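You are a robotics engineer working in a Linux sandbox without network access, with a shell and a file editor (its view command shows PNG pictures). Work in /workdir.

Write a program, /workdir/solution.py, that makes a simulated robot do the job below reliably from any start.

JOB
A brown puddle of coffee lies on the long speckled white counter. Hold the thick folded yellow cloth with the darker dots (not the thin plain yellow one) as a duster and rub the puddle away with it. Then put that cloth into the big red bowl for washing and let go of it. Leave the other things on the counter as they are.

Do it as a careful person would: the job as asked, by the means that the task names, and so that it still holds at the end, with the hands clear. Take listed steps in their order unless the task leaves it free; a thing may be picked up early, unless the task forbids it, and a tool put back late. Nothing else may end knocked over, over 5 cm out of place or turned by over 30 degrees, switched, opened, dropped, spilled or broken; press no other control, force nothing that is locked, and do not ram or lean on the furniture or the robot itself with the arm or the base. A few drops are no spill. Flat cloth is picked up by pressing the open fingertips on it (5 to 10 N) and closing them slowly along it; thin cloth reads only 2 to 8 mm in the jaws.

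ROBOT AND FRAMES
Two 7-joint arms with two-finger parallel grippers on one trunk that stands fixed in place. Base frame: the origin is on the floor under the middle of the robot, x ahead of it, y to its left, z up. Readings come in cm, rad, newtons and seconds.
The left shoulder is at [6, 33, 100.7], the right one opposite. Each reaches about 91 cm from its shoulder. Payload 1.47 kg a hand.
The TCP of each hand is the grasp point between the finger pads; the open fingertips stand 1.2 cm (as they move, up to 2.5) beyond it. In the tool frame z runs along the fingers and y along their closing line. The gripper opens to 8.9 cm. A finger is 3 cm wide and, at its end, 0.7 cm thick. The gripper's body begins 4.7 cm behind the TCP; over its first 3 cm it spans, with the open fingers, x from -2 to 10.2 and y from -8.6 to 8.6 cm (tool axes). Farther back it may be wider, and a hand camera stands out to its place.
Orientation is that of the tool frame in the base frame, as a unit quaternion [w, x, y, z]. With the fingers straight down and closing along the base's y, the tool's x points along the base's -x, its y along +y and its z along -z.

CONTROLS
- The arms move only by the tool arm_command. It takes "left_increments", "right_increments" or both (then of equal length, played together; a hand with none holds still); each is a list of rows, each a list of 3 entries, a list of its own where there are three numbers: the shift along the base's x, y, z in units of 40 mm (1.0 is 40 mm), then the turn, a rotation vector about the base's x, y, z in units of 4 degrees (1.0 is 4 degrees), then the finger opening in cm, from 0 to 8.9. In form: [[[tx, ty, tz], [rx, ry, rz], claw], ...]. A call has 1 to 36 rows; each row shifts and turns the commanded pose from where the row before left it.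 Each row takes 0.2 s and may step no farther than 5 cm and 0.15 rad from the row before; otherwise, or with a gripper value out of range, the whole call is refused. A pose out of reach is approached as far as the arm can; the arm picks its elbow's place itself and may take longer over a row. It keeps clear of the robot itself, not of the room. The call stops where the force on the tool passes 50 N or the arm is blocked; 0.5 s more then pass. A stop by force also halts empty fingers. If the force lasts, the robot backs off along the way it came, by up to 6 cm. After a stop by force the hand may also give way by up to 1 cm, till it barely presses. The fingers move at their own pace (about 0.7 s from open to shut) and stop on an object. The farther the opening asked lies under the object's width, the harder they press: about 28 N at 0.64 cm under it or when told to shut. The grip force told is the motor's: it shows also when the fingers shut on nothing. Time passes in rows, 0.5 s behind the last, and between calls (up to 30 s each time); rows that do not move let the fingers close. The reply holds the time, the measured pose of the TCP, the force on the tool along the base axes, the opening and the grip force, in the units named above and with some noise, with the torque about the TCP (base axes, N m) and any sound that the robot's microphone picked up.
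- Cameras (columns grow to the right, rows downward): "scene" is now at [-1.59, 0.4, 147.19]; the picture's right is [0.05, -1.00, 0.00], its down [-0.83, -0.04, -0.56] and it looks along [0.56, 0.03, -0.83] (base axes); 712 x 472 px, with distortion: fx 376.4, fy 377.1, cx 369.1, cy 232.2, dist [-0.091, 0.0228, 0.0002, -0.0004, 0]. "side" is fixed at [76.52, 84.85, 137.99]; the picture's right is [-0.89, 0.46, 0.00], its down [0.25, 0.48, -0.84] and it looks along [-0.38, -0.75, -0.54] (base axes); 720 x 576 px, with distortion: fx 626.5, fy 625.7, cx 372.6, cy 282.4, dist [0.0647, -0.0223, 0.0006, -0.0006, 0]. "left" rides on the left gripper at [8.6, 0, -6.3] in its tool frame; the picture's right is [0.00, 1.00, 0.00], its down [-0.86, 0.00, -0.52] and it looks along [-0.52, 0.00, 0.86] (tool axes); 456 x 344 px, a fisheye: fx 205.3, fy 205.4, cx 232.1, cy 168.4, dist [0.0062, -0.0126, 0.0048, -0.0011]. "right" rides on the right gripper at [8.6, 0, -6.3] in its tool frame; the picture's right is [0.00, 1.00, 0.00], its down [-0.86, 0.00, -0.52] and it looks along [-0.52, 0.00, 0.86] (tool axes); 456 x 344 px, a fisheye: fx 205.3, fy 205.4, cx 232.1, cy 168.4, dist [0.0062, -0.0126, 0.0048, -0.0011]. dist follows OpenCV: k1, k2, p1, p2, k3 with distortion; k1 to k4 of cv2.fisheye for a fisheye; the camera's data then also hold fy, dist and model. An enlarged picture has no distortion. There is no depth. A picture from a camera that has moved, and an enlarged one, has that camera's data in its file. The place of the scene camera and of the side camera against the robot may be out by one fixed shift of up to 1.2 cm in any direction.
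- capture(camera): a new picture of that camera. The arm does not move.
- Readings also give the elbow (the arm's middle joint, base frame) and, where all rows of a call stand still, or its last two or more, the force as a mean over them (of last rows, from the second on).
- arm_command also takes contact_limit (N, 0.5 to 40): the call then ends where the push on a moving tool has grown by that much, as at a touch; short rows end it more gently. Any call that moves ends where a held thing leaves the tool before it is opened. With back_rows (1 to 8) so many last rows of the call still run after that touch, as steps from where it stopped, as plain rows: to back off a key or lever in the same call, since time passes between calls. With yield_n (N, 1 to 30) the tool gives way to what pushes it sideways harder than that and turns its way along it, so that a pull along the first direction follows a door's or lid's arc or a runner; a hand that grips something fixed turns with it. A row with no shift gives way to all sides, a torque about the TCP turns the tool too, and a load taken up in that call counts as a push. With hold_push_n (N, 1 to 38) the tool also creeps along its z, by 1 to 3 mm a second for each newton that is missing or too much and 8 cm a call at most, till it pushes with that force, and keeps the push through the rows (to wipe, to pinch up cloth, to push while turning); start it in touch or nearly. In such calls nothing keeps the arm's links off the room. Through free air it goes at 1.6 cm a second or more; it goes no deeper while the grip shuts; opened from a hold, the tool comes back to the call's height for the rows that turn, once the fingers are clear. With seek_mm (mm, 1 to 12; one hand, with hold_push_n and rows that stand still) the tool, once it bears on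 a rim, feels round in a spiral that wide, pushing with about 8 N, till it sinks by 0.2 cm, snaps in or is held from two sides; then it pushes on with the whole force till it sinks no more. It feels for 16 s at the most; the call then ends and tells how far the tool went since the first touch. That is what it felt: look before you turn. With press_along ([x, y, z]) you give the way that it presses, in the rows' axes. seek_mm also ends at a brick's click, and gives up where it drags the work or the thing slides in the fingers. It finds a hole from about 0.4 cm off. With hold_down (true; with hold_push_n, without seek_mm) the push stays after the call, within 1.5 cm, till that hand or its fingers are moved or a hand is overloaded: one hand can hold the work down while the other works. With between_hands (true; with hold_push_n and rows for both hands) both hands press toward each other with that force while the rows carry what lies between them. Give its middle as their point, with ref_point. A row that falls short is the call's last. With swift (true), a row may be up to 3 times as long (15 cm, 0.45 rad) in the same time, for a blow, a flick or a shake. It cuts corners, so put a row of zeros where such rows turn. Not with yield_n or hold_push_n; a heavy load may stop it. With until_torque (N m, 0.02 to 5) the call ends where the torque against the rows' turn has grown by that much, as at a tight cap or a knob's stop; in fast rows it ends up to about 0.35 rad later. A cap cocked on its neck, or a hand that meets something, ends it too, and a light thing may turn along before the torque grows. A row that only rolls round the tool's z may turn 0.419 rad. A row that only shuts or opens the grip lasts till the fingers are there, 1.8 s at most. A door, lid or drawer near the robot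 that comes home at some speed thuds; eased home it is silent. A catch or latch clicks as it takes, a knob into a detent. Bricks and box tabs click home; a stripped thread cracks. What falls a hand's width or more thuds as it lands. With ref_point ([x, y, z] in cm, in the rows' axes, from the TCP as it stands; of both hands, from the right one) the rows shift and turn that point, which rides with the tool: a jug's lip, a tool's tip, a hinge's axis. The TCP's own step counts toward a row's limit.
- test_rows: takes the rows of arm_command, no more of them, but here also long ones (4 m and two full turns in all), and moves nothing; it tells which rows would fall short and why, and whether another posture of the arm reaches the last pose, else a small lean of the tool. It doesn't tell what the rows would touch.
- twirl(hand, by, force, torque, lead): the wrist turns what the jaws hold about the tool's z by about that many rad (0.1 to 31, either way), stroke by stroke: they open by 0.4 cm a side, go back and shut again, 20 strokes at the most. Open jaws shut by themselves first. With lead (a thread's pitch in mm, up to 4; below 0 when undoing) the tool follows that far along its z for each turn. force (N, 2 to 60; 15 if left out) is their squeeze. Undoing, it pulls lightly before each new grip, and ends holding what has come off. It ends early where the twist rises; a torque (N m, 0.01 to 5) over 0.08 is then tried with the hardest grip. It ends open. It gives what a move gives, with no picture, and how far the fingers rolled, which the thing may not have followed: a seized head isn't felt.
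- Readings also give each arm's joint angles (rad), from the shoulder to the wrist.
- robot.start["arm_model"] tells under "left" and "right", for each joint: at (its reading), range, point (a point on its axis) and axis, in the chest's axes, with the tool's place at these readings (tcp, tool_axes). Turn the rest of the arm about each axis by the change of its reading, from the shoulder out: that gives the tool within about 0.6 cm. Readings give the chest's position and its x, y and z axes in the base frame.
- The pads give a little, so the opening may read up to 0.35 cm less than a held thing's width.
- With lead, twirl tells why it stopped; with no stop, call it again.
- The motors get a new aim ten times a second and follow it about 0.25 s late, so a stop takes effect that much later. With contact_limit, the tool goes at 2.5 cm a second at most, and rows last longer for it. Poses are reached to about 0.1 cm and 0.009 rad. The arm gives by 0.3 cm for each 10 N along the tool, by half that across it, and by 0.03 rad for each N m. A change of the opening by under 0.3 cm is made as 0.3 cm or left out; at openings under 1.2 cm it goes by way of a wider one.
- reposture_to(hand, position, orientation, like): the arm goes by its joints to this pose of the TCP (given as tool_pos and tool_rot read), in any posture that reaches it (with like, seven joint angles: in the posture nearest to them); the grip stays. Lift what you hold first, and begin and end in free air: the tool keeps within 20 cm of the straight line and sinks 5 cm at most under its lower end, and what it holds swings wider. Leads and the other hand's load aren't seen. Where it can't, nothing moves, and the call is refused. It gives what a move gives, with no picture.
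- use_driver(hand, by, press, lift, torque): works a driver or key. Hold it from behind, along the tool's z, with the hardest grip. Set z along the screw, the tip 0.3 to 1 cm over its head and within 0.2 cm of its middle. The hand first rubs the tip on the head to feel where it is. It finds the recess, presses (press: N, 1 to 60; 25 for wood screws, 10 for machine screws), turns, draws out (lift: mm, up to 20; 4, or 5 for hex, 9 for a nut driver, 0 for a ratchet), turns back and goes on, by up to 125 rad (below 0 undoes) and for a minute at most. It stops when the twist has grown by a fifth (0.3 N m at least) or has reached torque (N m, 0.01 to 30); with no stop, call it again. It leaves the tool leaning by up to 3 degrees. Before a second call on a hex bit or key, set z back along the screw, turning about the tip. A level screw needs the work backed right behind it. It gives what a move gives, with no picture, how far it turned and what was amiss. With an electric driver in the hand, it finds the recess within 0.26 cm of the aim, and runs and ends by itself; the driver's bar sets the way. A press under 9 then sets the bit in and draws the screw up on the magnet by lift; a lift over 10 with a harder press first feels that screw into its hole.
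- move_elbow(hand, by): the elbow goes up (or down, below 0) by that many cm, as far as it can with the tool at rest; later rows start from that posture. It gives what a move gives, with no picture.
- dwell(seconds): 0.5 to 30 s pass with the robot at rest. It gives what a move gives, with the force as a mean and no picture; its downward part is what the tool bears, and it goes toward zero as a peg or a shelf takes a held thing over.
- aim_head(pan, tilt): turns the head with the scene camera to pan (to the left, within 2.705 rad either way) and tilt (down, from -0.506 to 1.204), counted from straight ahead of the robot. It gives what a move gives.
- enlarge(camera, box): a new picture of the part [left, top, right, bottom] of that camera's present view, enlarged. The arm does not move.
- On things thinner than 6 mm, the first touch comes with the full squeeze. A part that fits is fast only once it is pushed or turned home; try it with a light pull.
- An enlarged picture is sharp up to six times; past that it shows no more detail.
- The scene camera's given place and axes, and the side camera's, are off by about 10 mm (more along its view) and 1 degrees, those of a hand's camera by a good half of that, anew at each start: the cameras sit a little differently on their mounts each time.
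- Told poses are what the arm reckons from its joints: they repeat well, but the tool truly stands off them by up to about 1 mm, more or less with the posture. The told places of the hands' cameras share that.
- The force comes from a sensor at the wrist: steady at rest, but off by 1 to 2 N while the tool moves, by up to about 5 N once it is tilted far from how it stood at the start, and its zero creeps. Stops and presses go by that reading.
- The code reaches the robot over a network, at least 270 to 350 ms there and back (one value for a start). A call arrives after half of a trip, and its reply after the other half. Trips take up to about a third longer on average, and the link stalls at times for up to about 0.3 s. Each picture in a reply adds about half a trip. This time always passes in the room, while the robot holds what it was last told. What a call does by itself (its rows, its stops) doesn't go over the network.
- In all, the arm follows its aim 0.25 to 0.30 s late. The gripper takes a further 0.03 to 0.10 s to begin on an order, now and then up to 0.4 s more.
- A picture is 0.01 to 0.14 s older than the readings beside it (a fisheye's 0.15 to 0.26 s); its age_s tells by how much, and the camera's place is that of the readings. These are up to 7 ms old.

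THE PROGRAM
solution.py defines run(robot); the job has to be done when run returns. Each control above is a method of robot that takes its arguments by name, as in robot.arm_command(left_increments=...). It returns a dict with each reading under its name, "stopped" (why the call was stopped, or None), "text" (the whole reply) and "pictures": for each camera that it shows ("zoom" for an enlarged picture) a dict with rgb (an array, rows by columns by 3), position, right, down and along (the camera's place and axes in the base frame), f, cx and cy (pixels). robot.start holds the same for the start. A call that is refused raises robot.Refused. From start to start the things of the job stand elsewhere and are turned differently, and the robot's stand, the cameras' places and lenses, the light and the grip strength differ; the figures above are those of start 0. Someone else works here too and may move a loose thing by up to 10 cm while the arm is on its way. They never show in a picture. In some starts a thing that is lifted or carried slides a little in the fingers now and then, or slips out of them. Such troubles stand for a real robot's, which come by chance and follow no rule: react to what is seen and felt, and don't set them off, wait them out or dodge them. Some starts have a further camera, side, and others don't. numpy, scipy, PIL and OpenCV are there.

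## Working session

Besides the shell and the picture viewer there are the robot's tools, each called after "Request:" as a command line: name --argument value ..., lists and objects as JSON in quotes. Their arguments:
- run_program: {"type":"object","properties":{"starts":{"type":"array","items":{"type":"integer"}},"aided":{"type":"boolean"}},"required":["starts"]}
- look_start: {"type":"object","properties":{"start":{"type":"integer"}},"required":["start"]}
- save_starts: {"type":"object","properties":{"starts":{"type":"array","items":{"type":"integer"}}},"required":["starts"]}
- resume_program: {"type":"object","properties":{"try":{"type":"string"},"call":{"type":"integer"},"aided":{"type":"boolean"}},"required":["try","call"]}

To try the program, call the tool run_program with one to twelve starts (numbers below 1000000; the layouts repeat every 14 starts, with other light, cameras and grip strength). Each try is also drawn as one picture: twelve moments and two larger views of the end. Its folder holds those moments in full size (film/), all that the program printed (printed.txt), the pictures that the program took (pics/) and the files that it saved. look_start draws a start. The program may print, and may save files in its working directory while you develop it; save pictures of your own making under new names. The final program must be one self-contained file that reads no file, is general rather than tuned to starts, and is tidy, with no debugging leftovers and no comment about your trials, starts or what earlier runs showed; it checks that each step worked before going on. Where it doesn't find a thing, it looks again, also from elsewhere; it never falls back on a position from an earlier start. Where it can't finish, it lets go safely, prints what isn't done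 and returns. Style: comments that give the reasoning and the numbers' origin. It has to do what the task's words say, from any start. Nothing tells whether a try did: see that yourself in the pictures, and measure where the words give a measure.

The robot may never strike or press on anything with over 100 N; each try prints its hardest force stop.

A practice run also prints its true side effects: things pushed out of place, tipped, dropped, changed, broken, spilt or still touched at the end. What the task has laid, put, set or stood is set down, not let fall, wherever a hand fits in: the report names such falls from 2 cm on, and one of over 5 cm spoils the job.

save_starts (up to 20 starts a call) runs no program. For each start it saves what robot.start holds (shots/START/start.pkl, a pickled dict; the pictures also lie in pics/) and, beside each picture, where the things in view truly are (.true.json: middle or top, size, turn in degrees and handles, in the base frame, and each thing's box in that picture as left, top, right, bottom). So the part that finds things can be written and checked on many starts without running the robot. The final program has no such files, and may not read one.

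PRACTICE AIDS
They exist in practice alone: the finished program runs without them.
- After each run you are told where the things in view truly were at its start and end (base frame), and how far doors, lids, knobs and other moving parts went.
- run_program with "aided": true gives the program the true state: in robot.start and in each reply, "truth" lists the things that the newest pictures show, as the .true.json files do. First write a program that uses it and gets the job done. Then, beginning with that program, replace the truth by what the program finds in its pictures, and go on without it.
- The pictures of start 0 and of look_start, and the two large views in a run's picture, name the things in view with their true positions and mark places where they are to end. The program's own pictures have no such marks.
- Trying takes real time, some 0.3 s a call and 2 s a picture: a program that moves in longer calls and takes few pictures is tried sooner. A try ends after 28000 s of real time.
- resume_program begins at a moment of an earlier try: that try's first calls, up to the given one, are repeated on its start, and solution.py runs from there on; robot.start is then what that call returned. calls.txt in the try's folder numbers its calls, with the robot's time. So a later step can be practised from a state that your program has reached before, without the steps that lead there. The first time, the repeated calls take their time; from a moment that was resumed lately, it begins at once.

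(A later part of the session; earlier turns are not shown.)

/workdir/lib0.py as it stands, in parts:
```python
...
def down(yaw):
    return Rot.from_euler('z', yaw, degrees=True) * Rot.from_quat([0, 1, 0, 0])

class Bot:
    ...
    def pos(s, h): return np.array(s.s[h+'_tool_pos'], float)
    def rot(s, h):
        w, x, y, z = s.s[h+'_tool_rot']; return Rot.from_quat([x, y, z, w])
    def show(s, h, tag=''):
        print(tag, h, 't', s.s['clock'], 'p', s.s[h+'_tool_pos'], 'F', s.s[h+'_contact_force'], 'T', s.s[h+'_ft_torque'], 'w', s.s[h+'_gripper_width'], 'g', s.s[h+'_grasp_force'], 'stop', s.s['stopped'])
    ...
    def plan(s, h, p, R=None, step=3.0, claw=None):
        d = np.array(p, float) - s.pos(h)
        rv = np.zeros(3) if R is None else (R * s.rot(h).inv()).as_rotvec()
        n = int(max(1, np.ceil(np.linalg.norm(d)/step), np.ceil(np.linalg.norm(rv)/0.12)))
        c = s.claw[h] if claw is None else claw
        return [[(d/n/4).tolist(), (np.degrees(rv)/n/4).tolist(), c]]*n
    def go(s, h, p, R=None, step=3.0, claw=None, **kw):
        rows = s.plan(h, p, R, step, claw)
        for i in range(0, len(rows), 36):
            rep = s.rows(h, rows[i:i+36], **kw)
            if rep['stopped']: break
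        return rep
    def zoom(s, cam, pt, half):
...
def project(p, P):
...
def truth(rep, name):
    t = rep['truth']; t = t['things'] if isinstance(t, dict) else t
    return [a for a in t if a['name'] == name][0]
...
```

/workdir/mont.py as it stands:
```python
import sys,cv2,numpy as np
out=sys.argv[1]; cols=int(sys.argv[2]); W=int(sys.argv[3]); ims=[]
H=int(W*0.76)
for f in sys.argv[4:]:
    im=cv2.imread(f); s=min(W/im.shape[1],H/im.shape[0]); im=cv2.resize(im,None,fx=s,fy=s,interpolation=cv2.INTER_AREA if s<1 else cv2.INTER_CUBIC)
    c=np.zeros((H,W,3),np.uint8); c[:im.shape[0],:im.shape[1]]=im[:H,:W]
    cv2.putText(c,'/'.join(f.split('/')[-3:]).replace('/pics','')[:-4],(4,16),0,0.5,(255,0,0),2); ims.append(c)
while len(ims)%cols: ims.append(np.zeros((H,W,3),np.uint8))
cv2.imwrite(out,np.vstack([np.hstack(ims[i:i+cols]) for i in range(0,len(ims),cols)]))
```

Request:
run_program --starts '[0]' --aided true

```text
start 0: the program ran to its end; ended at 100 s after 47 calls; force stops 0; side effects: none; picture: runs/003_start0/film.png
truly, at the start (base frame, cm): folded cleaning cloth middle [52.3, -37.7, 81.0], turned 95.0 degrees; drip bowl middle [51.1, 35.8, 84.5], turned 109.0 degrees; worn toothbrush head middle [75.8, 18.0, 99.2], turned -90.0 degrees
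truly, at the end (base frame, cm): folded cleaning cloth middle [46.3, -37.3, 81.0], turned 94.0 degrees; drip bowl middle [51.1, 35.8, 84.5], turned 109.0 degrees; comb middle [71.0, -41.5, 80.2], turned -92.0 degrees; bangle middle [72.0, -23.8, 80.8], turned -180.0 degrees; toothbrush middle [77.8, -34.5, 80.8], turned -88.0 degrees; folded glasses middle [74.0, -13.0, 82.1], turned -100.0 degrees; wax pot middle [74.5, -63.5, 83.1], turned -90.0 degrees; wax warmer dial middle [83.4, -52.0, 84.5], turned to -0.0 degrees (shut 0.0, open 180.0); counter top right drawer middle [70.8, -58.0, 65.1], slid to 0.0 (shut 0.0, open 55.0); ultraviolet steriliser start button middle [87.9, -32.5, 83.3], slid to -0.0 (shut 0.0, open 0.3); wax pot handle middle [79.7, -63.5, 85.6], turned to -90.0 degrees (shut -90.0, open 90.0); fabric plasters box middle [70.1, -1.9, 85.0], turned -89.0 degrees; worn toothbrush head middle [75.8, 18.0, 99.2], turned -90.0 degrees
truly, parts that move: wax warmer dial turns from 0 (shut) to 180 (open) degrees: -0 at the start, -0 to -0 on the way, -0 at the end; ultraviolet steriliser start button slides from 0 (shut) to 3 (open) mm: -0 at the start, -0 to -0 on the way, -0 at the end; wax pot handle turns from -90 (shut) to 90 (open) degrees: -90 at the start, -90 to -90 on the way, -90 at the end; counter top right drawer slides from 0 (shut) to 550 (open) mm: 0 at the start, 0 to 0 on the way, 0 at the end; ultrasonic cleaner start button slides from 0 (shut) to 3 (open) mm: -0 at the start, -0 to -0 on the way, -0 at the end; ultraviolet steriliser lid turns from 0 (shut) to 105 (open) degrees: -0 at the start, -0 to -0 on the way, -0 at the end
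ped in row 9 (right hand): the held thing left the tool; the commanded pose is now the measured one
lift right t 45.5 p [53.04, -37.64, 88.49] F [0.0, 0.1, 0.4] T [-0.01, -0.01, 0.0] w 0.0 g 22.8 stop None
{'name': 'folded cleaning cloth', 'centre': [53.6, -37.5, 81.0], 'size': [16.1, 16.8, 2.0], 'yaw': 95.0, 'tilt': 0, 'foot_top_z': [79.9, 82.1]}
touch right t 53.1 p [53.62, -37.49, 83.23] F [0.2, -0.2, 0.7] T [0.04, 0.02, 0.0] w 8.88 g 0.2 stop stopped in row 6 (right hand): the force on the tool changed by as much as was asked; the commanded pose now lies on the row's line, as far along as the tool got
press right t 55.1 p [53.76, -37.46, 83.2] F [-4.7, 0.0, 20.7] T [0.0, 0.25, -0.02] w 8.92 g 1.5 stop None
shut right t 65.0 p [53.87, -37.39, 84.43] F [-2.0, 0.1, 19.6] T [0.05, 0.3, 0.0] w 0.0 g 11.0 stop None
lift right t 67.2 p [53.55, -37.57, 85.62] F [0.6, -0.2, 0.0] T [0.02, 0.08, 0.0] w 0.0 g 0.1 stop stopped in row 3 (right hand): the held thing left the tool; the commanded pose is now the measured one
{'name': 'folded cleaning cloth', 'centre': [53.9, -38.4, 81.0], 'size': [16.1, 16.8, 2.0], 'yaw': 94.0, 'tilt': 0, 'foot_top_z': [79.9, 82.1]}
touch right t 73.5 p [53.99, -38.33, 83.23] F [0.0, 0.0, 0.3] T [0.02, -0.04, 0.0] w 8.88 g 0.3 stop stopped in row 6 (right hand): the force on the tool changed by as much as was asked; the commanded pose now lies on the row's line, as far along as the tool got
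press right t 75.5 p [54.06, -38.31, 83.21] F [-1.5, 0.0, 8.5] T [0.01, 0.1, 0.01] w 8.92 g 0.7 stop None
shut right t 81.4 p [54.05, -38.34, 84.44] F [-0.7, -0.7, 9.2] T [0.1, 0.14, 0.0] w 0.0 g 21.8 stop None
lift right t 83.7 p [53.93, -38.4, 86.01] F [0.0, -0.1, 0.2] T [0.01, 0.0, 0.0] w 0.0 g 22.1 stop stopped in row 3 (right hand): the held thing left the tool; the commanded pose is now the measured one
{'name': 'folded cleaning cloth', 'centre': [54.9, -37.3, 81.0], 'size': [16.1, 16.8, 2.0], 'yaw': 94.0, 'tilt': 0, 'foot_top_z': [79.9, 82.1]}
touch right t 90.4 p [56.9, -37.31, 84.11] F [0.0, 0.2, 0.7] T [0.0, 0.0, 0.01] w 6.0 g 0.2 stop stopped in row 15 (right hand): the force on the tool changed by as much as was asked; the commanded pose now lies on the row's line, as far along as the tool got
slid right t 95.7 p [48.11, -37.23, 84.1] F [2.2, 0.2, 7.6] T [-0.04, 0.17, 0.0] w 6.08 g 1.5 stop None
{'name': 'folded cleaning cloth', 'centre': [46.3, -37.3, 81.0], 'size': [16.1, 16.8, 2.0], 'yaw': 94.0, 'tilt': 0, 'foot_top_z': [79.9, 82.1]}
```

```bash
cd /workdir; cut -c1-230 runs/003_start0/printed.txt; python3 mont.py v/a.png 3 520 runs/003_start0/pics/*zoom.png
```

```text
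{'name': 'folded cleaning cloth', 'centre': [52.3, -37.7, 81.0], 'size': [16.1, 16.8, 2.0], 'yaw': 95.0, 'tilt': 0, 'foot_top_z': [79.9, 82.1]}
touch right t 10.9 p [52.36, -37.75, 83.23] F [0.4, -0.1, 0.7] T [0.02, -0.01, 0.0] w 8.88 g 0.4 stop stopped in row 7 (right hand): the force on the tool changed by as much as was asked; the commanded pose now lies on the row's l
press right t 12.8 p [52.44, -37.79, 83.2] F [0.0, 0.1, 8.0] T [0.11, 0.09, 0.02] w 8.92 g 0.8 stop None
shut right t 28.2 p [52.45, -37.68, 84.44] F [-0.1, -0.1, 7.6] T [0.07, 0.08, 0.02] w 0.0 g 22.6 stop None
lift right t 30.4 p [52.29, -37.71, 86.09] F [0.2, -0.5, 0.2] T [0.07, 0.03, 0.0] w 0.0 g 6.5 stop stopped in row 3 (right hand): the held thing left the tool; the commanded pose is now the measured one
{'name': 'folded cleaning cloth', 'centre': [52.7, -37.6, 81.0], 'size': [16.1, 16.8, 2.0], 'yaw': 95.0, 'tilt': 0, 'foot_top_z': [79.9, 82.1]}
touch right t 36.2 p [52.79, -37.59, 83.23] F [0.4, 0.1, 1.4] T [0.03, 0.06, -0.01] w 8.84 g 0.6 stop stopped in row 7 (right hand): the force on the tool changed by as much as was asked; the commanded pose now lies on the row's l
press right t 38.1 p [52.92, -37.61, 83.17] F [-4.1, -0.2, 19.7] T [0.08, 0.41, 0.01] w 8.92 g 2.4 stop None
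shut right t 42.7 p [53.0, -37.68, 84.51] F [0.4, -0.2, 1.0] T [0.02, 0.11, 0.0] w 0.88 g 0.3 stop stopped in row 9 (right hand): the held thing left the tool; the commanded pose is now the measured one
lift right t 45.5 p [53.04, -37.64, 88.49] F [0.0, 0.1, 0.4] T [-0.01, -0.01, 0.0] w 0.0 g 22.8 stop None
{'name': 'folded cleaning cloth', 'centre': [53.6, -37.5, 81.0], 'size': [16.1, 16.8, 2.0], 'yaw': 95.0, 'tilt': 0, 'foot_top_z': [79.9, 82.1]}
touch right t 53.1 p [53.62, -37.49, 83.23] F [0.2, -0.2, 0.7] T [0.04, 0.02, 0.0] w 8.88 g 0.2 stop stopped in row 6 (right hand): the force on the tool changed by as much as was asked; the commanded pose now lies on the row's li
press right t 55.1 p [53.76, -37.46, 83.2] F [-4.7, 0.0, 20.7] T [0.0, 0.25, -0.02] w 8.92 g 1.5 stop None
shut right t 65.0 p [53.87, -37.39, 84.43] F [-2.0, 0.1, 19.6] T [0.05, 0.3, 0.0] w 0.0 g 11.0 stop None
lift right t 67.2 p [53.55, -37.57, 85.62] F [0.6, -0.2, 0.0] T [0.02, 0.08, 0.0] w 0.0 g 0.1 stop stopped in row 3 (right hand): the held thing left the tool; the commanded pose is now the measured one
{'name': 'folded cleaning cloth', 'centre': [53.9, -38.4, 81.0], 'size': [16.1, 16.8, 2.0], 'yaw': 94.0, 'tilt': 0, 'foot_top_z': [79.9, 82.1]}
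touch right t 73.5 p [53.99, -38.33, 83.23] F [0.0, 0.0, 0.3] T [0.02, -0.04, 0.0] w 8.88 g 0.3 stop stopped in row 6 (right hand): the force on the tool changed by as much as was asked; the commanded pose now lies on the row's li
press right t 75.5 p [54.06, -38.31, 83.21] F [-1.5, 0.0, 8.5] T [0.01, 0.1, 0.01] w 8.92 g 0.7 stop None
shut right t 81.4 p [54.05, -38.34, 84.44] F [-0.7, -0.7, 9.2] T [0.1, 0.14, 0.0] w 0.0 g 21.8 stop None
lift right t 83.7 p [53.93, -38.4, 86.01] F [0.0, -0.1, 0.2] T [0.01, 0.0, 0.0] w 0.0 g 22.1 stop stopped in row 3 (right hand): the held thing left the tool; the commanded pose is now the measured one
{'name': 'folded cleaning cloth', 'centre': [54.9, -37.3, 81.0], 'size': [16.1, 16.8, 2.0], 'yaw': 94.0, 'tilt': 0, 'foot_top_z': [79.9, 82.1]}
touch right t 90.4 p [56.9, -37.31, 84.11] F [0.0, 0.2, 0.7] T [0.0, 0.0, 0.01] w 6.0 g 0.2 stop stopped in row 15 (right hand): the force on the tool changed by as much as was asked; the commanded pose now lies on the row's line,
slid right t 95.7 p [48.11, -37.23, 84.1] F [2.2, 0.2, 7.6] T [-0.04, 0.17, 0.0] w 6.08 g 1.5 stop None
{'name': 'folded cleaning cloth', 'centre': [46.3, -37.3, 81.0], 'size': [16.1, 16.8, 2.0], 'yaw': 94.0, 'tilt': 0, 'foot_top_z': [79.9, 82.1]}
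```

View /workdir/v/a.png

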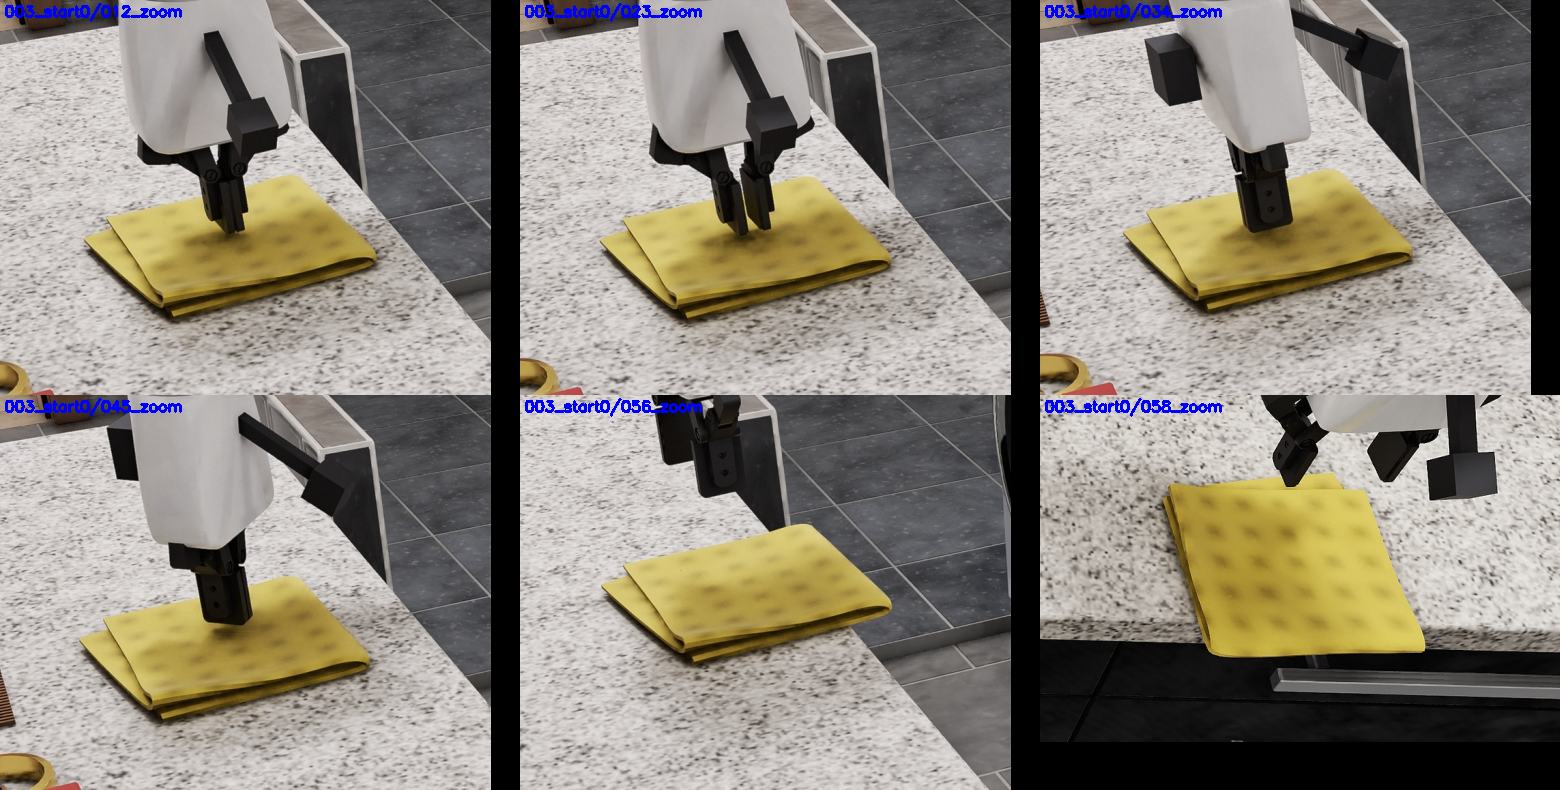

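```bash
cd /workdir; cat >> lib0.py <<'EOF'

def topview(p, z, x0, x1, y0, y1, res):
    X, Y = np.meshgrid(np.arange(x1, x0, -res), np.arange(y1, y0, -res), indexing='ij')
    u = project(p, np.stack([X, Y, np.full_like(X, z)], -1)).astype(np.float32)
    return cv2.remap(p['rgb'], u[..., 0], u[..., 1], cv2.INTER_LINEAR)
EOF
cat > tv.py <<'EOF'
from lib0 import *
import pickle, json
def load(path):
    p = json.load(open(path[:-4]+'.json'))
    p = {k: (np.array(v) if isinstance(v, list) else v) for k, v in p.items()}
    p['rgb'] = cv2.imread(path)[:, :, ::-1].copy(); return p
def start(i): return pickle.load(open(f'/workdir/shots/{i}/start.pkl', 'rb'))
def grid(p, z, x0, x1, y0, y1, res, step=10):
    im = topview(p, z, x0, x1, y0, y1, res)[:, :, ::-1].copy()
    for x in range(int(np.ceil(x0/step))*step, int(x1), step):
        r = int((x1-x)/res); cv2.line(im, (0, r), (im.shape[1], r), (255, 128, 0), 1); cv2.putText(im, str(x), (0, r-2), 0, 0.4, (0, 0, 255), 1)
    for y in range(int(np.ceil(y0/step))*step, int(y1), step):
        c = int((y1-y)/res); cv2.line(im, (c, 0), (c, im.shape[0]), (255, 128, 0), 1); cv2.putText(im, str(y), (c+2, 10), 0, 0.4, (0, 0, 255), 1)
    return im
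EOF
python3 -c "
from tv import *
a=grid(start(0)['pictures']['scene'],80,25,100,-80,80,0.2)
b=grid(start(8)['pictures']['scene'],80,25,100,-80,80,0.2)
c=grid(start(8)['pictures']['scene'],74,-25,50,-80,80,0.2)
d=grid(start(0)['pictures']['left'],80,25,100,-80,80,0.2)
cv2.imwrite('v/a.png',np.vstack([np.hstack([a,b]),np.hstack([c,d])]))
"
```

```text
(no output)
```

View /workdir/v/a.png

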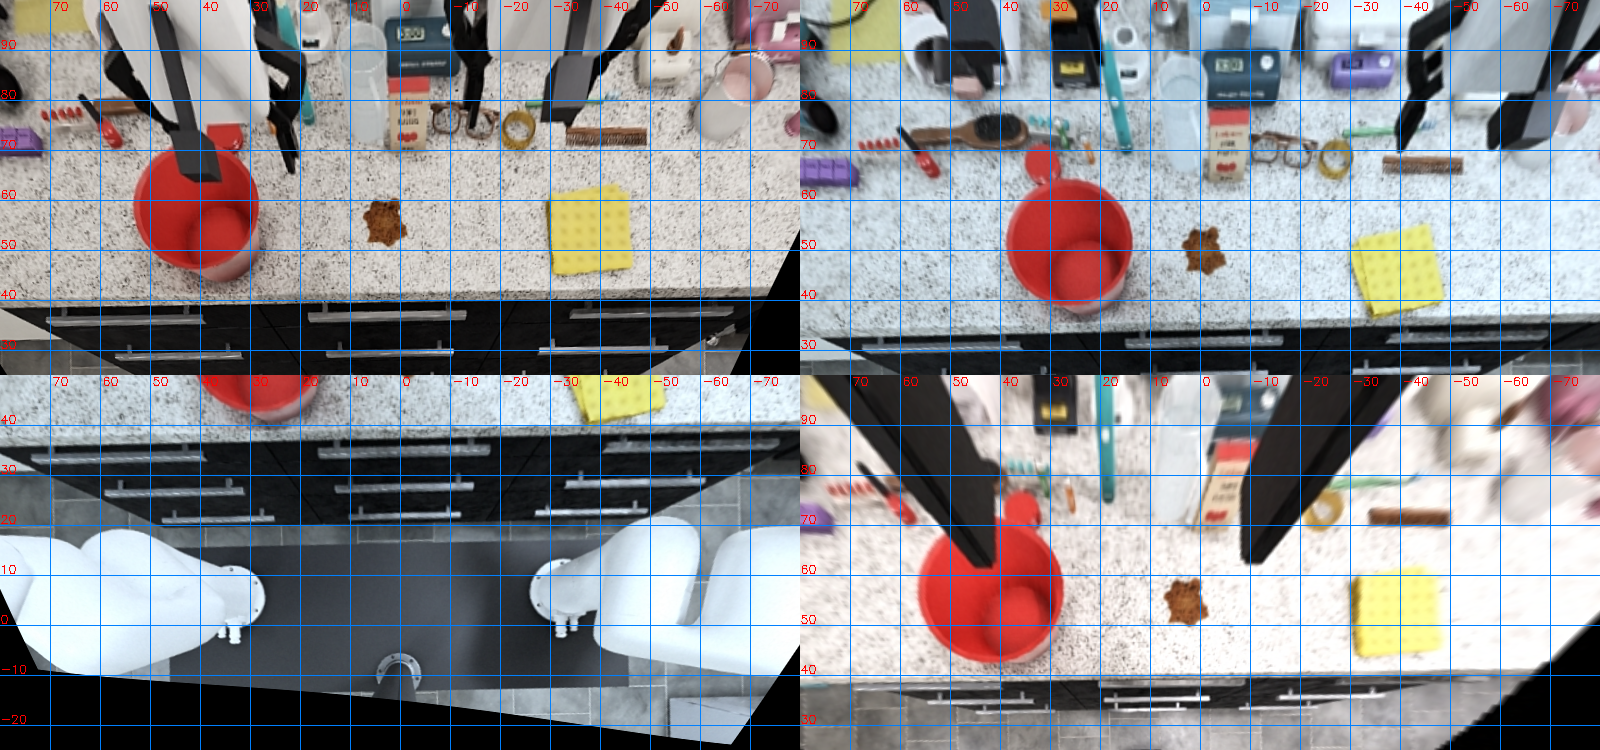

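```bash
cd /workdir; cat > kin.py <<'EOF'
from tv import *
M = start(0)['arm_model']; CH = np.array([0, 0, 100.7])
def fk(h, q):
    m = M[h]; R = np.eye(3); t = np.zeros(3); pts = []; axs = []
    for a, p, q0, qi in zip(m['axis'], m['point'], m['at'], q):
        a = np.array(a); a = a/np.linalg.norm(a); p = np.array(p)
        pts.append(R@p+t+CH); axs.append(R@a)
        Ri = Rot.from_rotvec(a*(qi-q0)).as_matrix()
        t = R@(p-Ri@p)+t; R = R@Ri
    return R@np.array(m['tcp'])+t+CH, R@np.array(m['tool_axes']).T, np.array(pts), np.array(axs)
def ik(h, p, R, q, it=100):
    q = np.array(q, float); R = R.as_matrix()
    for _ in range(it):
        P, Rc, pts, axs = fk(h, q)
        e = np.r_[(p-P)/30, Rot.from_matrix(R@Rc.T).as_rotvec()]
        if np.linalg.norm(e) < 1e-4: return q, True
        J = np.vstack([np.cross(axs, P-pts).T/30, axs.T])
        dq = J.T@np.linalg.solve(J@J.T+1e-3*np.eye(6), e); q += dq*min(1, 0.3/np.abs(dq).max())
    return q, False
def aim(yaw, pitch, roll):
    # fingers point along yaw, pitched down; roll=+1: camera on the left side
    return Rot.from_euler('z', yaw, degrees=True)*Rot.from_euler('y', pitch-90, degrees=True)*down(-90*roll)
def follow(h, poses, q):
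    P, R, _, _ = fk(h, q); R = Rot.from_matrix(R)
    for p, R1 in poses:
        rv = (R1*R.inv()).as_rotvec()
        for s in np.linspace(0, 1, 21)[1:]:
            q, ok = ik(h, P+(np.array(p)-P)*s, Rot.from_rotvec(rv*s)*R, q)
        P = np.array(p, float); R = R1
        _, _, pts, _ = fk(h, q)
        print(ok, np.round(q, 2), 'elbow', pts[3].round(), 'wrist', pts[4].round())
    return q
if __name__ == '__main__':
    print(np.round(aim(0, 10, 1).as_matrix(), 2))
    for roll in (1, -1):
      for yaw in (0, -25):
        print('left', roll, yaw)
        follow('left', [([35, 0, 100], aim(yaw, 90, roll)), ([30, -10, 95], aim(yaw, 45, roll)), ([27, -15, 84], aim(yaw, 15, roll)), ([32, -17, 81], aim(yaw, 15, roll)),
           ([40, -17, 90], aim(yaw, 45, roll)), ([45, 0, 90], aim(0, 45, roll)), ([45, 10, 105], aim(60, 45, roll)), ([47, 30, 93], aim(60, 40, roll))], M['left']['at'])
EOF
python3 kin.py
```

```text
[[-0.    0.17  0.98]
 [ 1.    0.   -0.  ]
 [-0.    0.98 -0.17]]
left 1 0
True [ 1.67 -0.17 -0.77  2.08 -0.13  1.19 -3.76] elbow [ 10.  34. 130.] wrist [ 31.   6. 125.]
True [ 1.73  0.01 -0.4   2.24 -0.99  0.96 -2.75] elbow [  7.  28. 130.] wrist [ 15.  -3. 115.]
True [ 1.9   0.6  -0.34  2.05 -1.3   1.21 -2.14] elbow [  1.  13. 122.] wrist [  5. -11.  97.]
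True [ 1.81  0.73 -0.37  1.94 -1.35  1.11 -2.12] elbow [  2.  10. 119.] wrist [ 10. -13.  94.]
True [ 1.45  0.39 -0.32  1.92 -0.96  0.75 -2.85] elbow [ 10.  17. 126.] wrist [ 24. -10. 109.]
True [ 1.33  0.05 -0.5   2.37 -1.33  0.55 -2.75] elbow [ 10.  28. 130.] wrist [ 30.   7. 109.]
True [ 1.36  0.06 -0.47  1.88 -0.7   1.55 -2.65] elbow [ 10.  27. 130.] wrist [ 32.   0. 125.]
True [ 1.16 -0.19 -0.66  2.48 -1.13  1.17 -2.48] elbow [  8.  36. 130.] wrist [ 34.  19. 112.]
left 1 -25
True [ 1.79 -0.19 -0.88  2.08 -0.16  1.2  -4.17] elbow [ 10.  34. 130.] wrist [ 31.   6. 125.]
True [ 1.62 -0.16 -0.42  2.44 -1.27  0.59 -2.95] elbow [  8.  33. 130.] wrist [ 18.   4. 113.]
True [ 1.76  0.4  -0.26  2.35 -1.9   1.06 -1.92] elbow [  4.  17. 126.] wrist [ 8. -3. 97.]
True [ 1.67  0.55 -0.3   2.22 -2.01  0.98 -1.85] elbow [  6.  13. 123.] wrist [13. -6. 94.]
True [ 1.35  0.29 -0.37  2.09 -1.27  0.32 -2.96] elbow [ 11.  21. 127.] wrist [ 28.  -3. 108.]
True [ 1.31  0.05 -0.48  2.37 -1.33  0.55 -2.75] elbow [ 10.  28. 130.] wrist [ 30.   7. 109.]
True [ 1.34  0.06 -0.45  1.88 -0.7   1.55 -2.64] elbow [ 10.  27. 130.] wrist [ 32.   0. 125.]
True [ 1.14 -0.19 -0.65  2.48 -1.13  1.17 -2.48] elbow [  8.  35. 130.] wrist [ 34.  19. 112.]
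left -1 0
True [ 1.08 -0.12 -0.22  2.08 -0.03  1.18 -0.7 ] elbow [  8.  32. 130.] wrist [ 30.   6. 125.]
True [ 1.2   0.01  0.14  2.24 -0.99  0.96  0.39] elbow [  7.  28. 130.] wrist [ 15.  -3. 115.]
True [ 1.45  0.58  0.16  2.04 -1.47  1.43  1.04] elbow [  8.  13. 122.] wrist [  5. -11.  97.]
True [ 1.4   0.7   0.11  1.93 -1.55  1.36  1.04] elbow [  9.  10. 120.] wrist [ 10. -13.  94.]
True [ 1.02  0.39  0.17  1.9  -1.13  0.88  0.38] elbow [ 14.  19. 126.] wrist [ 25. -10. 109.]
True [ 0.82  0.04  0.01  2.37 -1.34  0.57  0.39] elbow [ 10.  28. 130.] wrist [ 30.   7. 110.]
True [ 0.85  0.05  0.05  1.87 -0.72  1.57  0.51] elbow [ 10.  28. 130.] wrist [ 32.   0. 125.]
True [ 0.64 -0.15 -0.17  2.49 -1.08  1.09  0.62] elbow [  7.  33. 130.] wrist [ 34.  19. 112.]
left -1 -25
True [ 1.15 -0.13 -0.28  2.08 -0.04  1.18 -1.13] elbow [  8.  32. 130.] wrist [ 30.   6. 125.]
True [ 1.03 -0.15  0.14  2.45 -1.19  0.52  0.15] elbow [  6.  32. 130.] wrist [ 18.   4. 113.]
True [ 1.22  0.4   0.3   2.37 -1.98  1.24  1.16] elbow [ 10.  17. 126.] wrist [ 8. -3. 97.]
True [ 1.17  0.54  0.23  2.25 -2.11  1.2   1.18] elbow [ 13.  15. 123.] wrist [13. -5. 94.]
True [ 0.85  0.28  0.19  2.08 -1.41  0.45  0.23] elbow [ 14.  23. 127.] wrist [ 28.  -3. 109.]
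True [ 0.75  0.04  0.09  2.37 -1.35  0.57  0.4 ] elbow [ 10.  28. 130.] wrist [ 30.   7. 110.]
True [ 0.78  0.05  0.12  1.87 -0.72  1.57  0.51] elbow [ 10.  28. 130.] wrist [ 32.   0. 125.]
True [ 0.57 -0.15 -0.1   2.49 -1.07  1.08  0.62] elbow [  7.  33. 130.] wrist [ 34.  19. 112.]
```

```bash
cd /workdir; cat >> lib0.py <<'EOF'

def aim(yaw, pitch, roll=-1):
    return Rot.from_euler('z', yaw, degrees=True)*Rot.from_euler('y', pitch-90, degrees=True)*down(-90*roll)
def cloth(robot, cam='scene'):
    c = truth(robot.capture(camera=cam), 'folded cleaning cloth'); print({k: c[k] for k in c if k != 'box'}); return c
def path(b, h, poses, claws=None):
    p, R = b.pos(h), b.rot(h); rows = []
    for i, (p1, R1) in enumerate(poses):
        rows.append([((p1-p)/4).tolist(), (np.degrees((R1*R.inv()).as_rotvec())/4).tolist(), b.claw[h] if claws is None else float(claws[i])]); p, R = p1, R1
    return rows
def swing(b, h, ref, p1, R1, step=2.0, turn=0.06):
    # carry the tool point ref in a straight line to p1
    R0 = b.rot(h); p0 = b.pos(h)+R0.apply(ref); rv = (R1*R0.inv()).as_rotvec(); p1 = np.array(p1, float)
    n = int(max(1, np.ceil(np.linalg.norm(p1-p0)/step), np.ceil(np.linalg.norm(rv)/turn)))
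    out = []
    for s in np.linspace(0, 1, n+1)[1:]:
        R = Rot.from_rotvec(rv*s)*R0; out.append((p0+(p1-p0)*s-R.apply(ref), R))
    return path(b, h, out)
EOF
cat > e3.py <<'EOF'
def run(robot):
    b = Bot(robot); h = 'right'; EDGE = 41.0
    c = truth(robot.start, 'folded cleaning cloth')
    yaw = (c['yaw']+45) % 90-45
    x, y, _ = c['centre']
    b.go(h, [x, y, 95], down(yaw))
    b.go(h, [x, y, 84.5])
    b.go(h, [x, y, 80], step=0.3, contact_limit=3); b.show(h, 'touch')
    rows = b.plan(h, [EDGE+3, -16, b.pos(h)[2]], down(0), step=1.0)
    b.rows(h, [[Z, Z, 8.9]]*3+rows, hold_push_n=7); b.show(h, 'slid')
    b.go(h, [EDGE+6, -16, 100])
    c = cloth(robot, 'right')
    b.go(h, [52, -42, 108], down(0))
    h = 'left'; x, y, _ = c['centre']
    b.go(h, [36, 0, 105], aim(0, 90), claw=5); print(b.s['left_joint angles'])
    for p, pitch in [([30, -10, 95], 45), ([x-14, y, 83], 12)]:
        print(robot.test_rows(left_increments=b.plan(h, p, aim(0, pitch)))['text'])
        b.go(h, p, aim(0, pitch)); b.show(h); print(b.s['left_joint angles'], b.s['left_elbow'])
    robot.capture(camera='left'); robot.capture(camera='scene'); robot.capture(camera='right')
    b.go(h, [x-8+1.5, y, 81], aim(0, 12), step=0.5, contact_limit=4); b.show(h, 'in')
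    robot.capture(camera='left'); b.zoom('side', b.pos(h), 14)
    b.rows(h, [[Z, Z, 3.0]]*2)
    b.go(h, b.pos(h)+[0.5, 0, 3.1], step=0.6); b.show(h, 'up')
    b.rows(h, [[Z, Z, 0]]*4); b.show(h, 'shut')
    cloth(robot, 'left'); b.zoom('side', b.pos(h), 14)
    ref = [0, 0, 14.5]
    p = b.pos(h)+b.rot(h).apply(ref)
    b.rows(h, swing(b, h, ref, p+[4, 0, 1.5], aim(0, 40))); b.show(h, 'tilted')
    cloth(robot, 'right'); b.zoom('side', b.pos(h), 14)
EOF
cat lib0.py e3.py > solution.py
```

```text
(no output)
```

Request:
run_program --starts '[0]' --aided true

```text
start 0: the program ran to its end; ended at 47 s after 29 calls; force stops 0; side effects: folded cloth is still touched; picture: runs/004_start0/film.png
truly, at the start (base frame, cm): folded cleaning cloth middle [52.3, -37.7, 81.0], turned 95.0 degrees; drip bowl middle [51.1, 35.8, 84.5], turned 109.0 degrees; worn toothbrush head middle [75.8, 18.0, 99.2], turned -90.0 degrees
truly, at the end (base frame, cm): folded cleaning cloth middle [46.9, -16.9, 86.5], turned 90.0 degrees; drip bowl middle [51.1, 35.8, 84.5], turned 109.0 degrees; bangle middle [72.0, -23.8, 80.8], turned -180.0 degrees; fabric plasters box middle [70.1, -1.9, 85.0], turned -89.0 degrees; folded glasses middle [74.0, -13.0, 82.1], turned -100.0 degrees; comb middle [71.0, -41.5, 80.2], turned -92.0 degrees; measuring jug middle [72.4, 5.3, 85.8], turned 20.0 degrees; toothbrush middle [77.8, -34.5, 80.8], turned -88.0 degrees; wax warmer dial middle [83.4, -52.0, 84.5], turned to -0.0 degrees (shut 0.0, open 180.0); wax pot middle [74.5, -63.5, 83.1], turned -90.0 degrees; wax pot handle middle [79.7, -63.5, 85.6], turned to -90.0 degrees (shut -90.0, open 90.0); ultrasonic cleaner start button middle [85.3,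 -9.5, 85.5], slid to -0.0 (shut 0.0, open 0.3); counter top middle drawer middle [70.9, 3.0, 65.1], slid to 0.0 (shut 0.0, open 55.0); ultraviolet steriliser start button middle [87.9, -32.5, 83.3], slid to -0.0 (shut 0.0, open 0.3)
truly, parts that move: wax warmer dial turns from 0 (shut) to 180 (open) degrees: -0 at the start, -0 to -0 on the way, -0 at the end; ultraviolet steriliser start button slides from 0 (shut) to 3 (open) mm: -0 at the start, -0 to -0 on the way, -0 at the end; wax pot handle turns from -90 (shut) to 90 (open) degrees: -90 at the start, -90 to -90 on the way, -90 at the end; counter top right drawer slides from 0 (shut) to 550 (open) mm: 0 at the start, 0 to 0 on the way, 0 at the end; ultrasonic cleaner start button slides from 0 (shut) to 3 (open) mm: -0 at the start, -0 to -0 on the way, -0 at the end; counter top middle drawer slides from 0 (shut) to 550 (open) mm: 0 at the start, 0 to 0 on the way, 0 at the end; electric toothbrush button slides from 0 (shut) to 3 (open) mm: -0 at the start, -0 to -0 on the way, -0 at the end
touch right t 7.2 p [52.3, -37.75, 83.22] F [0.5, -0.1, 0.9] T [0.0, 0.09, 0.01] w 8.88 g 0.2 stop stopped in row 6 (right hand): the force on the tool changed by as much as was asked; the commanded pose now lies on the row's line, as far along as the tool got
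slid right t 13.5 p [44.04, -15.94, 83.21] F [0.9, -2.0, 7.9] T [-0.21, 0.09, 0.02] w 8.92 g 0.8 stop None
{'name': 'folded cleaning cloth', 'centre': [44.0, -16.9, 79.3], 'size': [16.1, 16.8, 2.0], 'yaw': 90.0, 'tilt': 0, 'foot_top_z': [75.3, 83.2]}
[1.047, -0.113, -0.204, 1.925, -0.019, 1.328, -0.717]
every row is in reach
 left t 25.5 p [30.03, -9.91, 95.0] F [0.3, -1.4, 0.5] T [0.16, 0.09, 0.14] w 5.0 g 0.1 stop None
[1.145, 0.003, 0.188, 2.246, -0.997, 0.958, 0.393] [7.3, 27.79, 130.02]
every row is in reach
 left t 27.8 p [30.0, -16.93, 83.02] F [0.3, -1.4, 0.9] T [0.04, 0.15, 0.22] w 5.0 g 0.1 stop None
[1.445, 0.677, 0.117, 1.946, -1.532, 1.438, 1.04] [8.21, 10.71, 120.31]
in left t 33.8 p [37.27, -17.03, 80.97] F [-0.8, -1.5, 0.9] T [0.05, 0.22, 0.22] w 5.04 g 0.7 stop stopped in row 16 (left hand): the force on the tool changed by as much as was asked; the commanded pose now lies on the row's line, as far along as the tool got
up left t 38.9 p [37.73, -16.92, 84.11] F [0.2, -1.7, 0.9] T [0.06, 0.18, 0.25] w 4.76 g 27.5 stop None
shut left t 40.7 p [37.72, -16.94, 84.1] F [0.4, -1.9, 1.1] T [0.06, 0.22, 0.26] w 4.76 g 27.2 stop None
{'name': 'folded cleaning cloth', 'centre': [42.6, -16.8, 83.4], 'size': [16.1, 16.8, 2.0], 'yaw': 90.0, 'tilt': 29, 'foot_top_z': [79.3, 87.5]}
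tilted left t 44.9 p [44.8, -17.0, 91.93] F [0.0, -1.5, 0.2] T [0.14, 0.07, 0.15] w 4.72 g 26.9 stop None
{'name': 'folded cleaning cloth', 'centre': [46.8, -16.9, 86.5], 'size': [16.1, 16.8, 2.0], 'yaw': 90.0, 'tilt': 61, 'foot_top_z': [79.2, 93.9]}
```

```bash
cd /workdir; ls runs/004_start0/pics/*.png; cat runs/004_start0/calls.txt | tr '\n' ';'; python3 mont.py v/a.png 3 520 $(ls runs/004_start0/pics/*.png | grep -v -e 000_ -e side)
```

```text
runs/004_start0/pics/000_left.png
runs/004_start0/pics/000_right.png
runs/004_start0/pics/000_scene.png
runs/004_start0/pics/000_side.png
runs/004_start0/pics/008_right.png
runs/004_start0/pics/017_left.png
runs/004_start0/pics/018_scene.png
runs/004_start0/pics/019_right.png
runs/004_start0/pics/022_left.png
runs/004_start0/pics/023_side.png
runs/004_start0/pics/024_zoom.png
runs/004_start0/pics/029_left.png
runs/004_start0/pics/030_side.png
runs/004_start0/pics/031_zoom.png
runs/004_start0/pics/034_right.png
runs/004_start0/pics/035_side.png
runs/004_start0/pics/036_zoom.png
1 3.2 s arm_command;2 5.1 s arm_command;3 7.2 s arm_command;4 13.5 s arm_command;5 15.7 s arm_command;6 16.0 s capture;7 19.1 s arm_command;8 22.8 s arm_command;9 23.1 s test_rows;10 25.5 s arm_command;11 25.8 s test_rows;12 27.8 s arm_command;13 28.2 s capture;14 28.7 s capture;15 29.2 s capture;16 33.8 s arm_command;17 34.1 s capture;18 34.6 s capture;19 35.1 s enlarge;20 36.8 s arm_command;21 38.9 s arm_command;22 40.7 s arm_command;23 41.0 s capture;24 41.5 s capture;25 42.0 s enlarge;26 44.9 s arm_command;27 45.3 s capture;28 45.8 s capture;29 46.3 s enlarge;
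```

View /workdir/v/a.png

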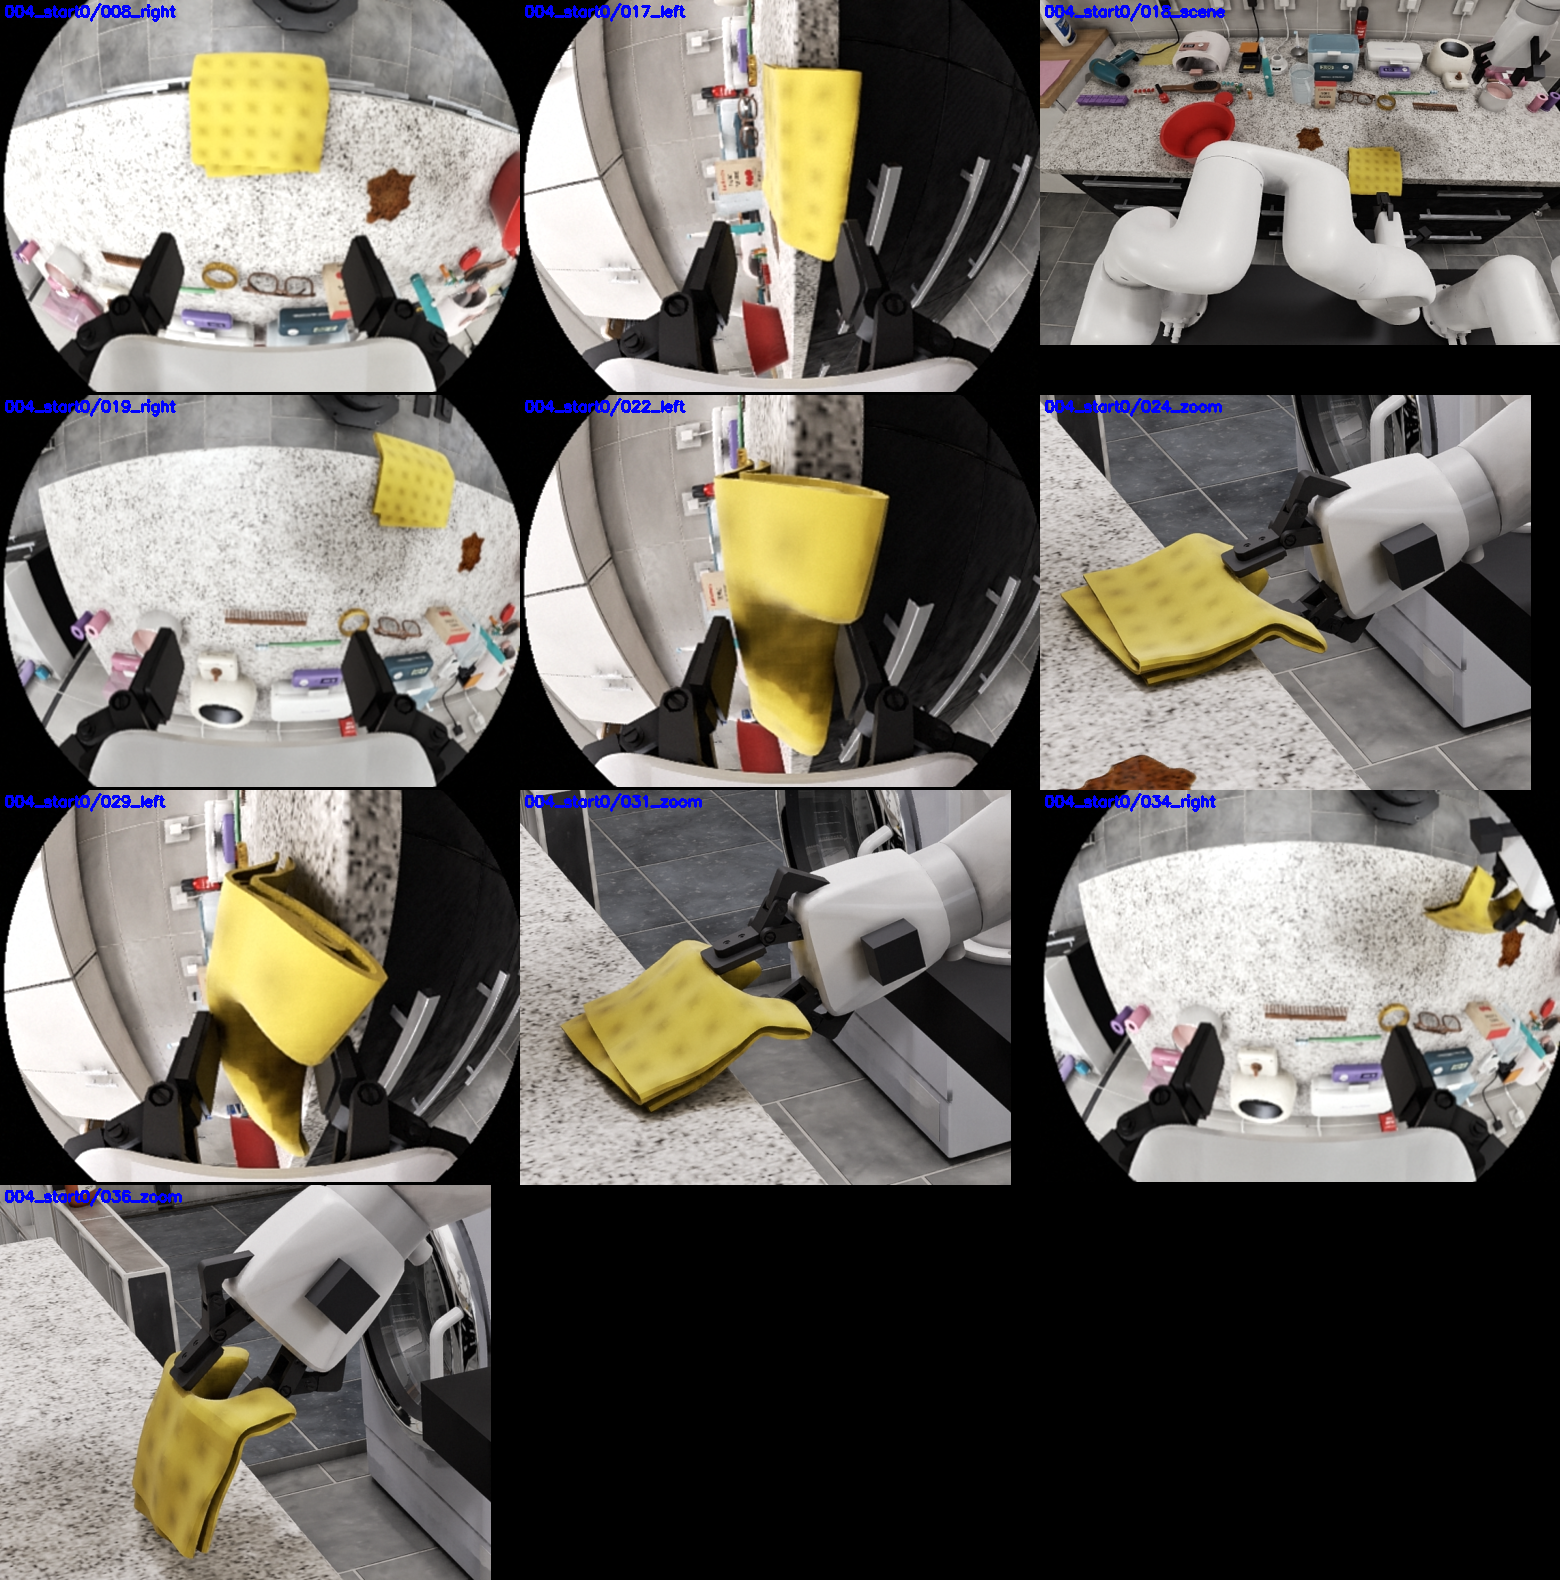

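```bash
cd /workdir; P=runs/004_start0/pics; python3 mont.py v/a.png 2 760 $P/024_zoom.png $P/031_zoom.png $P/036_zoom.png $P/017_left.png
cat > e4.py <<'EOF'
def run(robot):
    b = Bot(robot); h = 'left'; b.claw[h] = 0
    b.go('right', [56, -24, 103], down(0))
    b.go(h, [44, -8, 94], aim(0, 55)); b.show(h)
    b.go(h, [42, 3.5, 94], aim(0, 55)); b.show(h)
    b.zoom('side', [50, 3, 82], 14)
    # lay the hanging part down, dragging it so that it trails
    b.go(h, [62, 3.5, 97], step=2); b.show(h)
    b.go(h, [62, 3.5, 90], step=0.4, contact_limit=3); b.show(h); cloth(robot, 'right')
    b.zoom('side', [55, 3, 82], 14)
    b.go(h, [58, 3.5, 87], step=0.4, contact_limit=3); b.show(h); cloth(robot, 'right')
    b.zoom('side', [55, 3, 82], 14)
    b.go(h, b.pos(h)+[-12, 0, 0], step=0.6); b.show(h); cloth(robot, 'right')
    b.zoom('side', [55, 3, 82], 14)
    b.go(h, b.pos(h)+[0, -12, 12], step=2); b.show(h); cloth(robot, 'right')
    b.zoom('side', [55, 3, 82], 10)
EOF
cat lib0.py e4.py > solution.py
```

```text
(no output)
```

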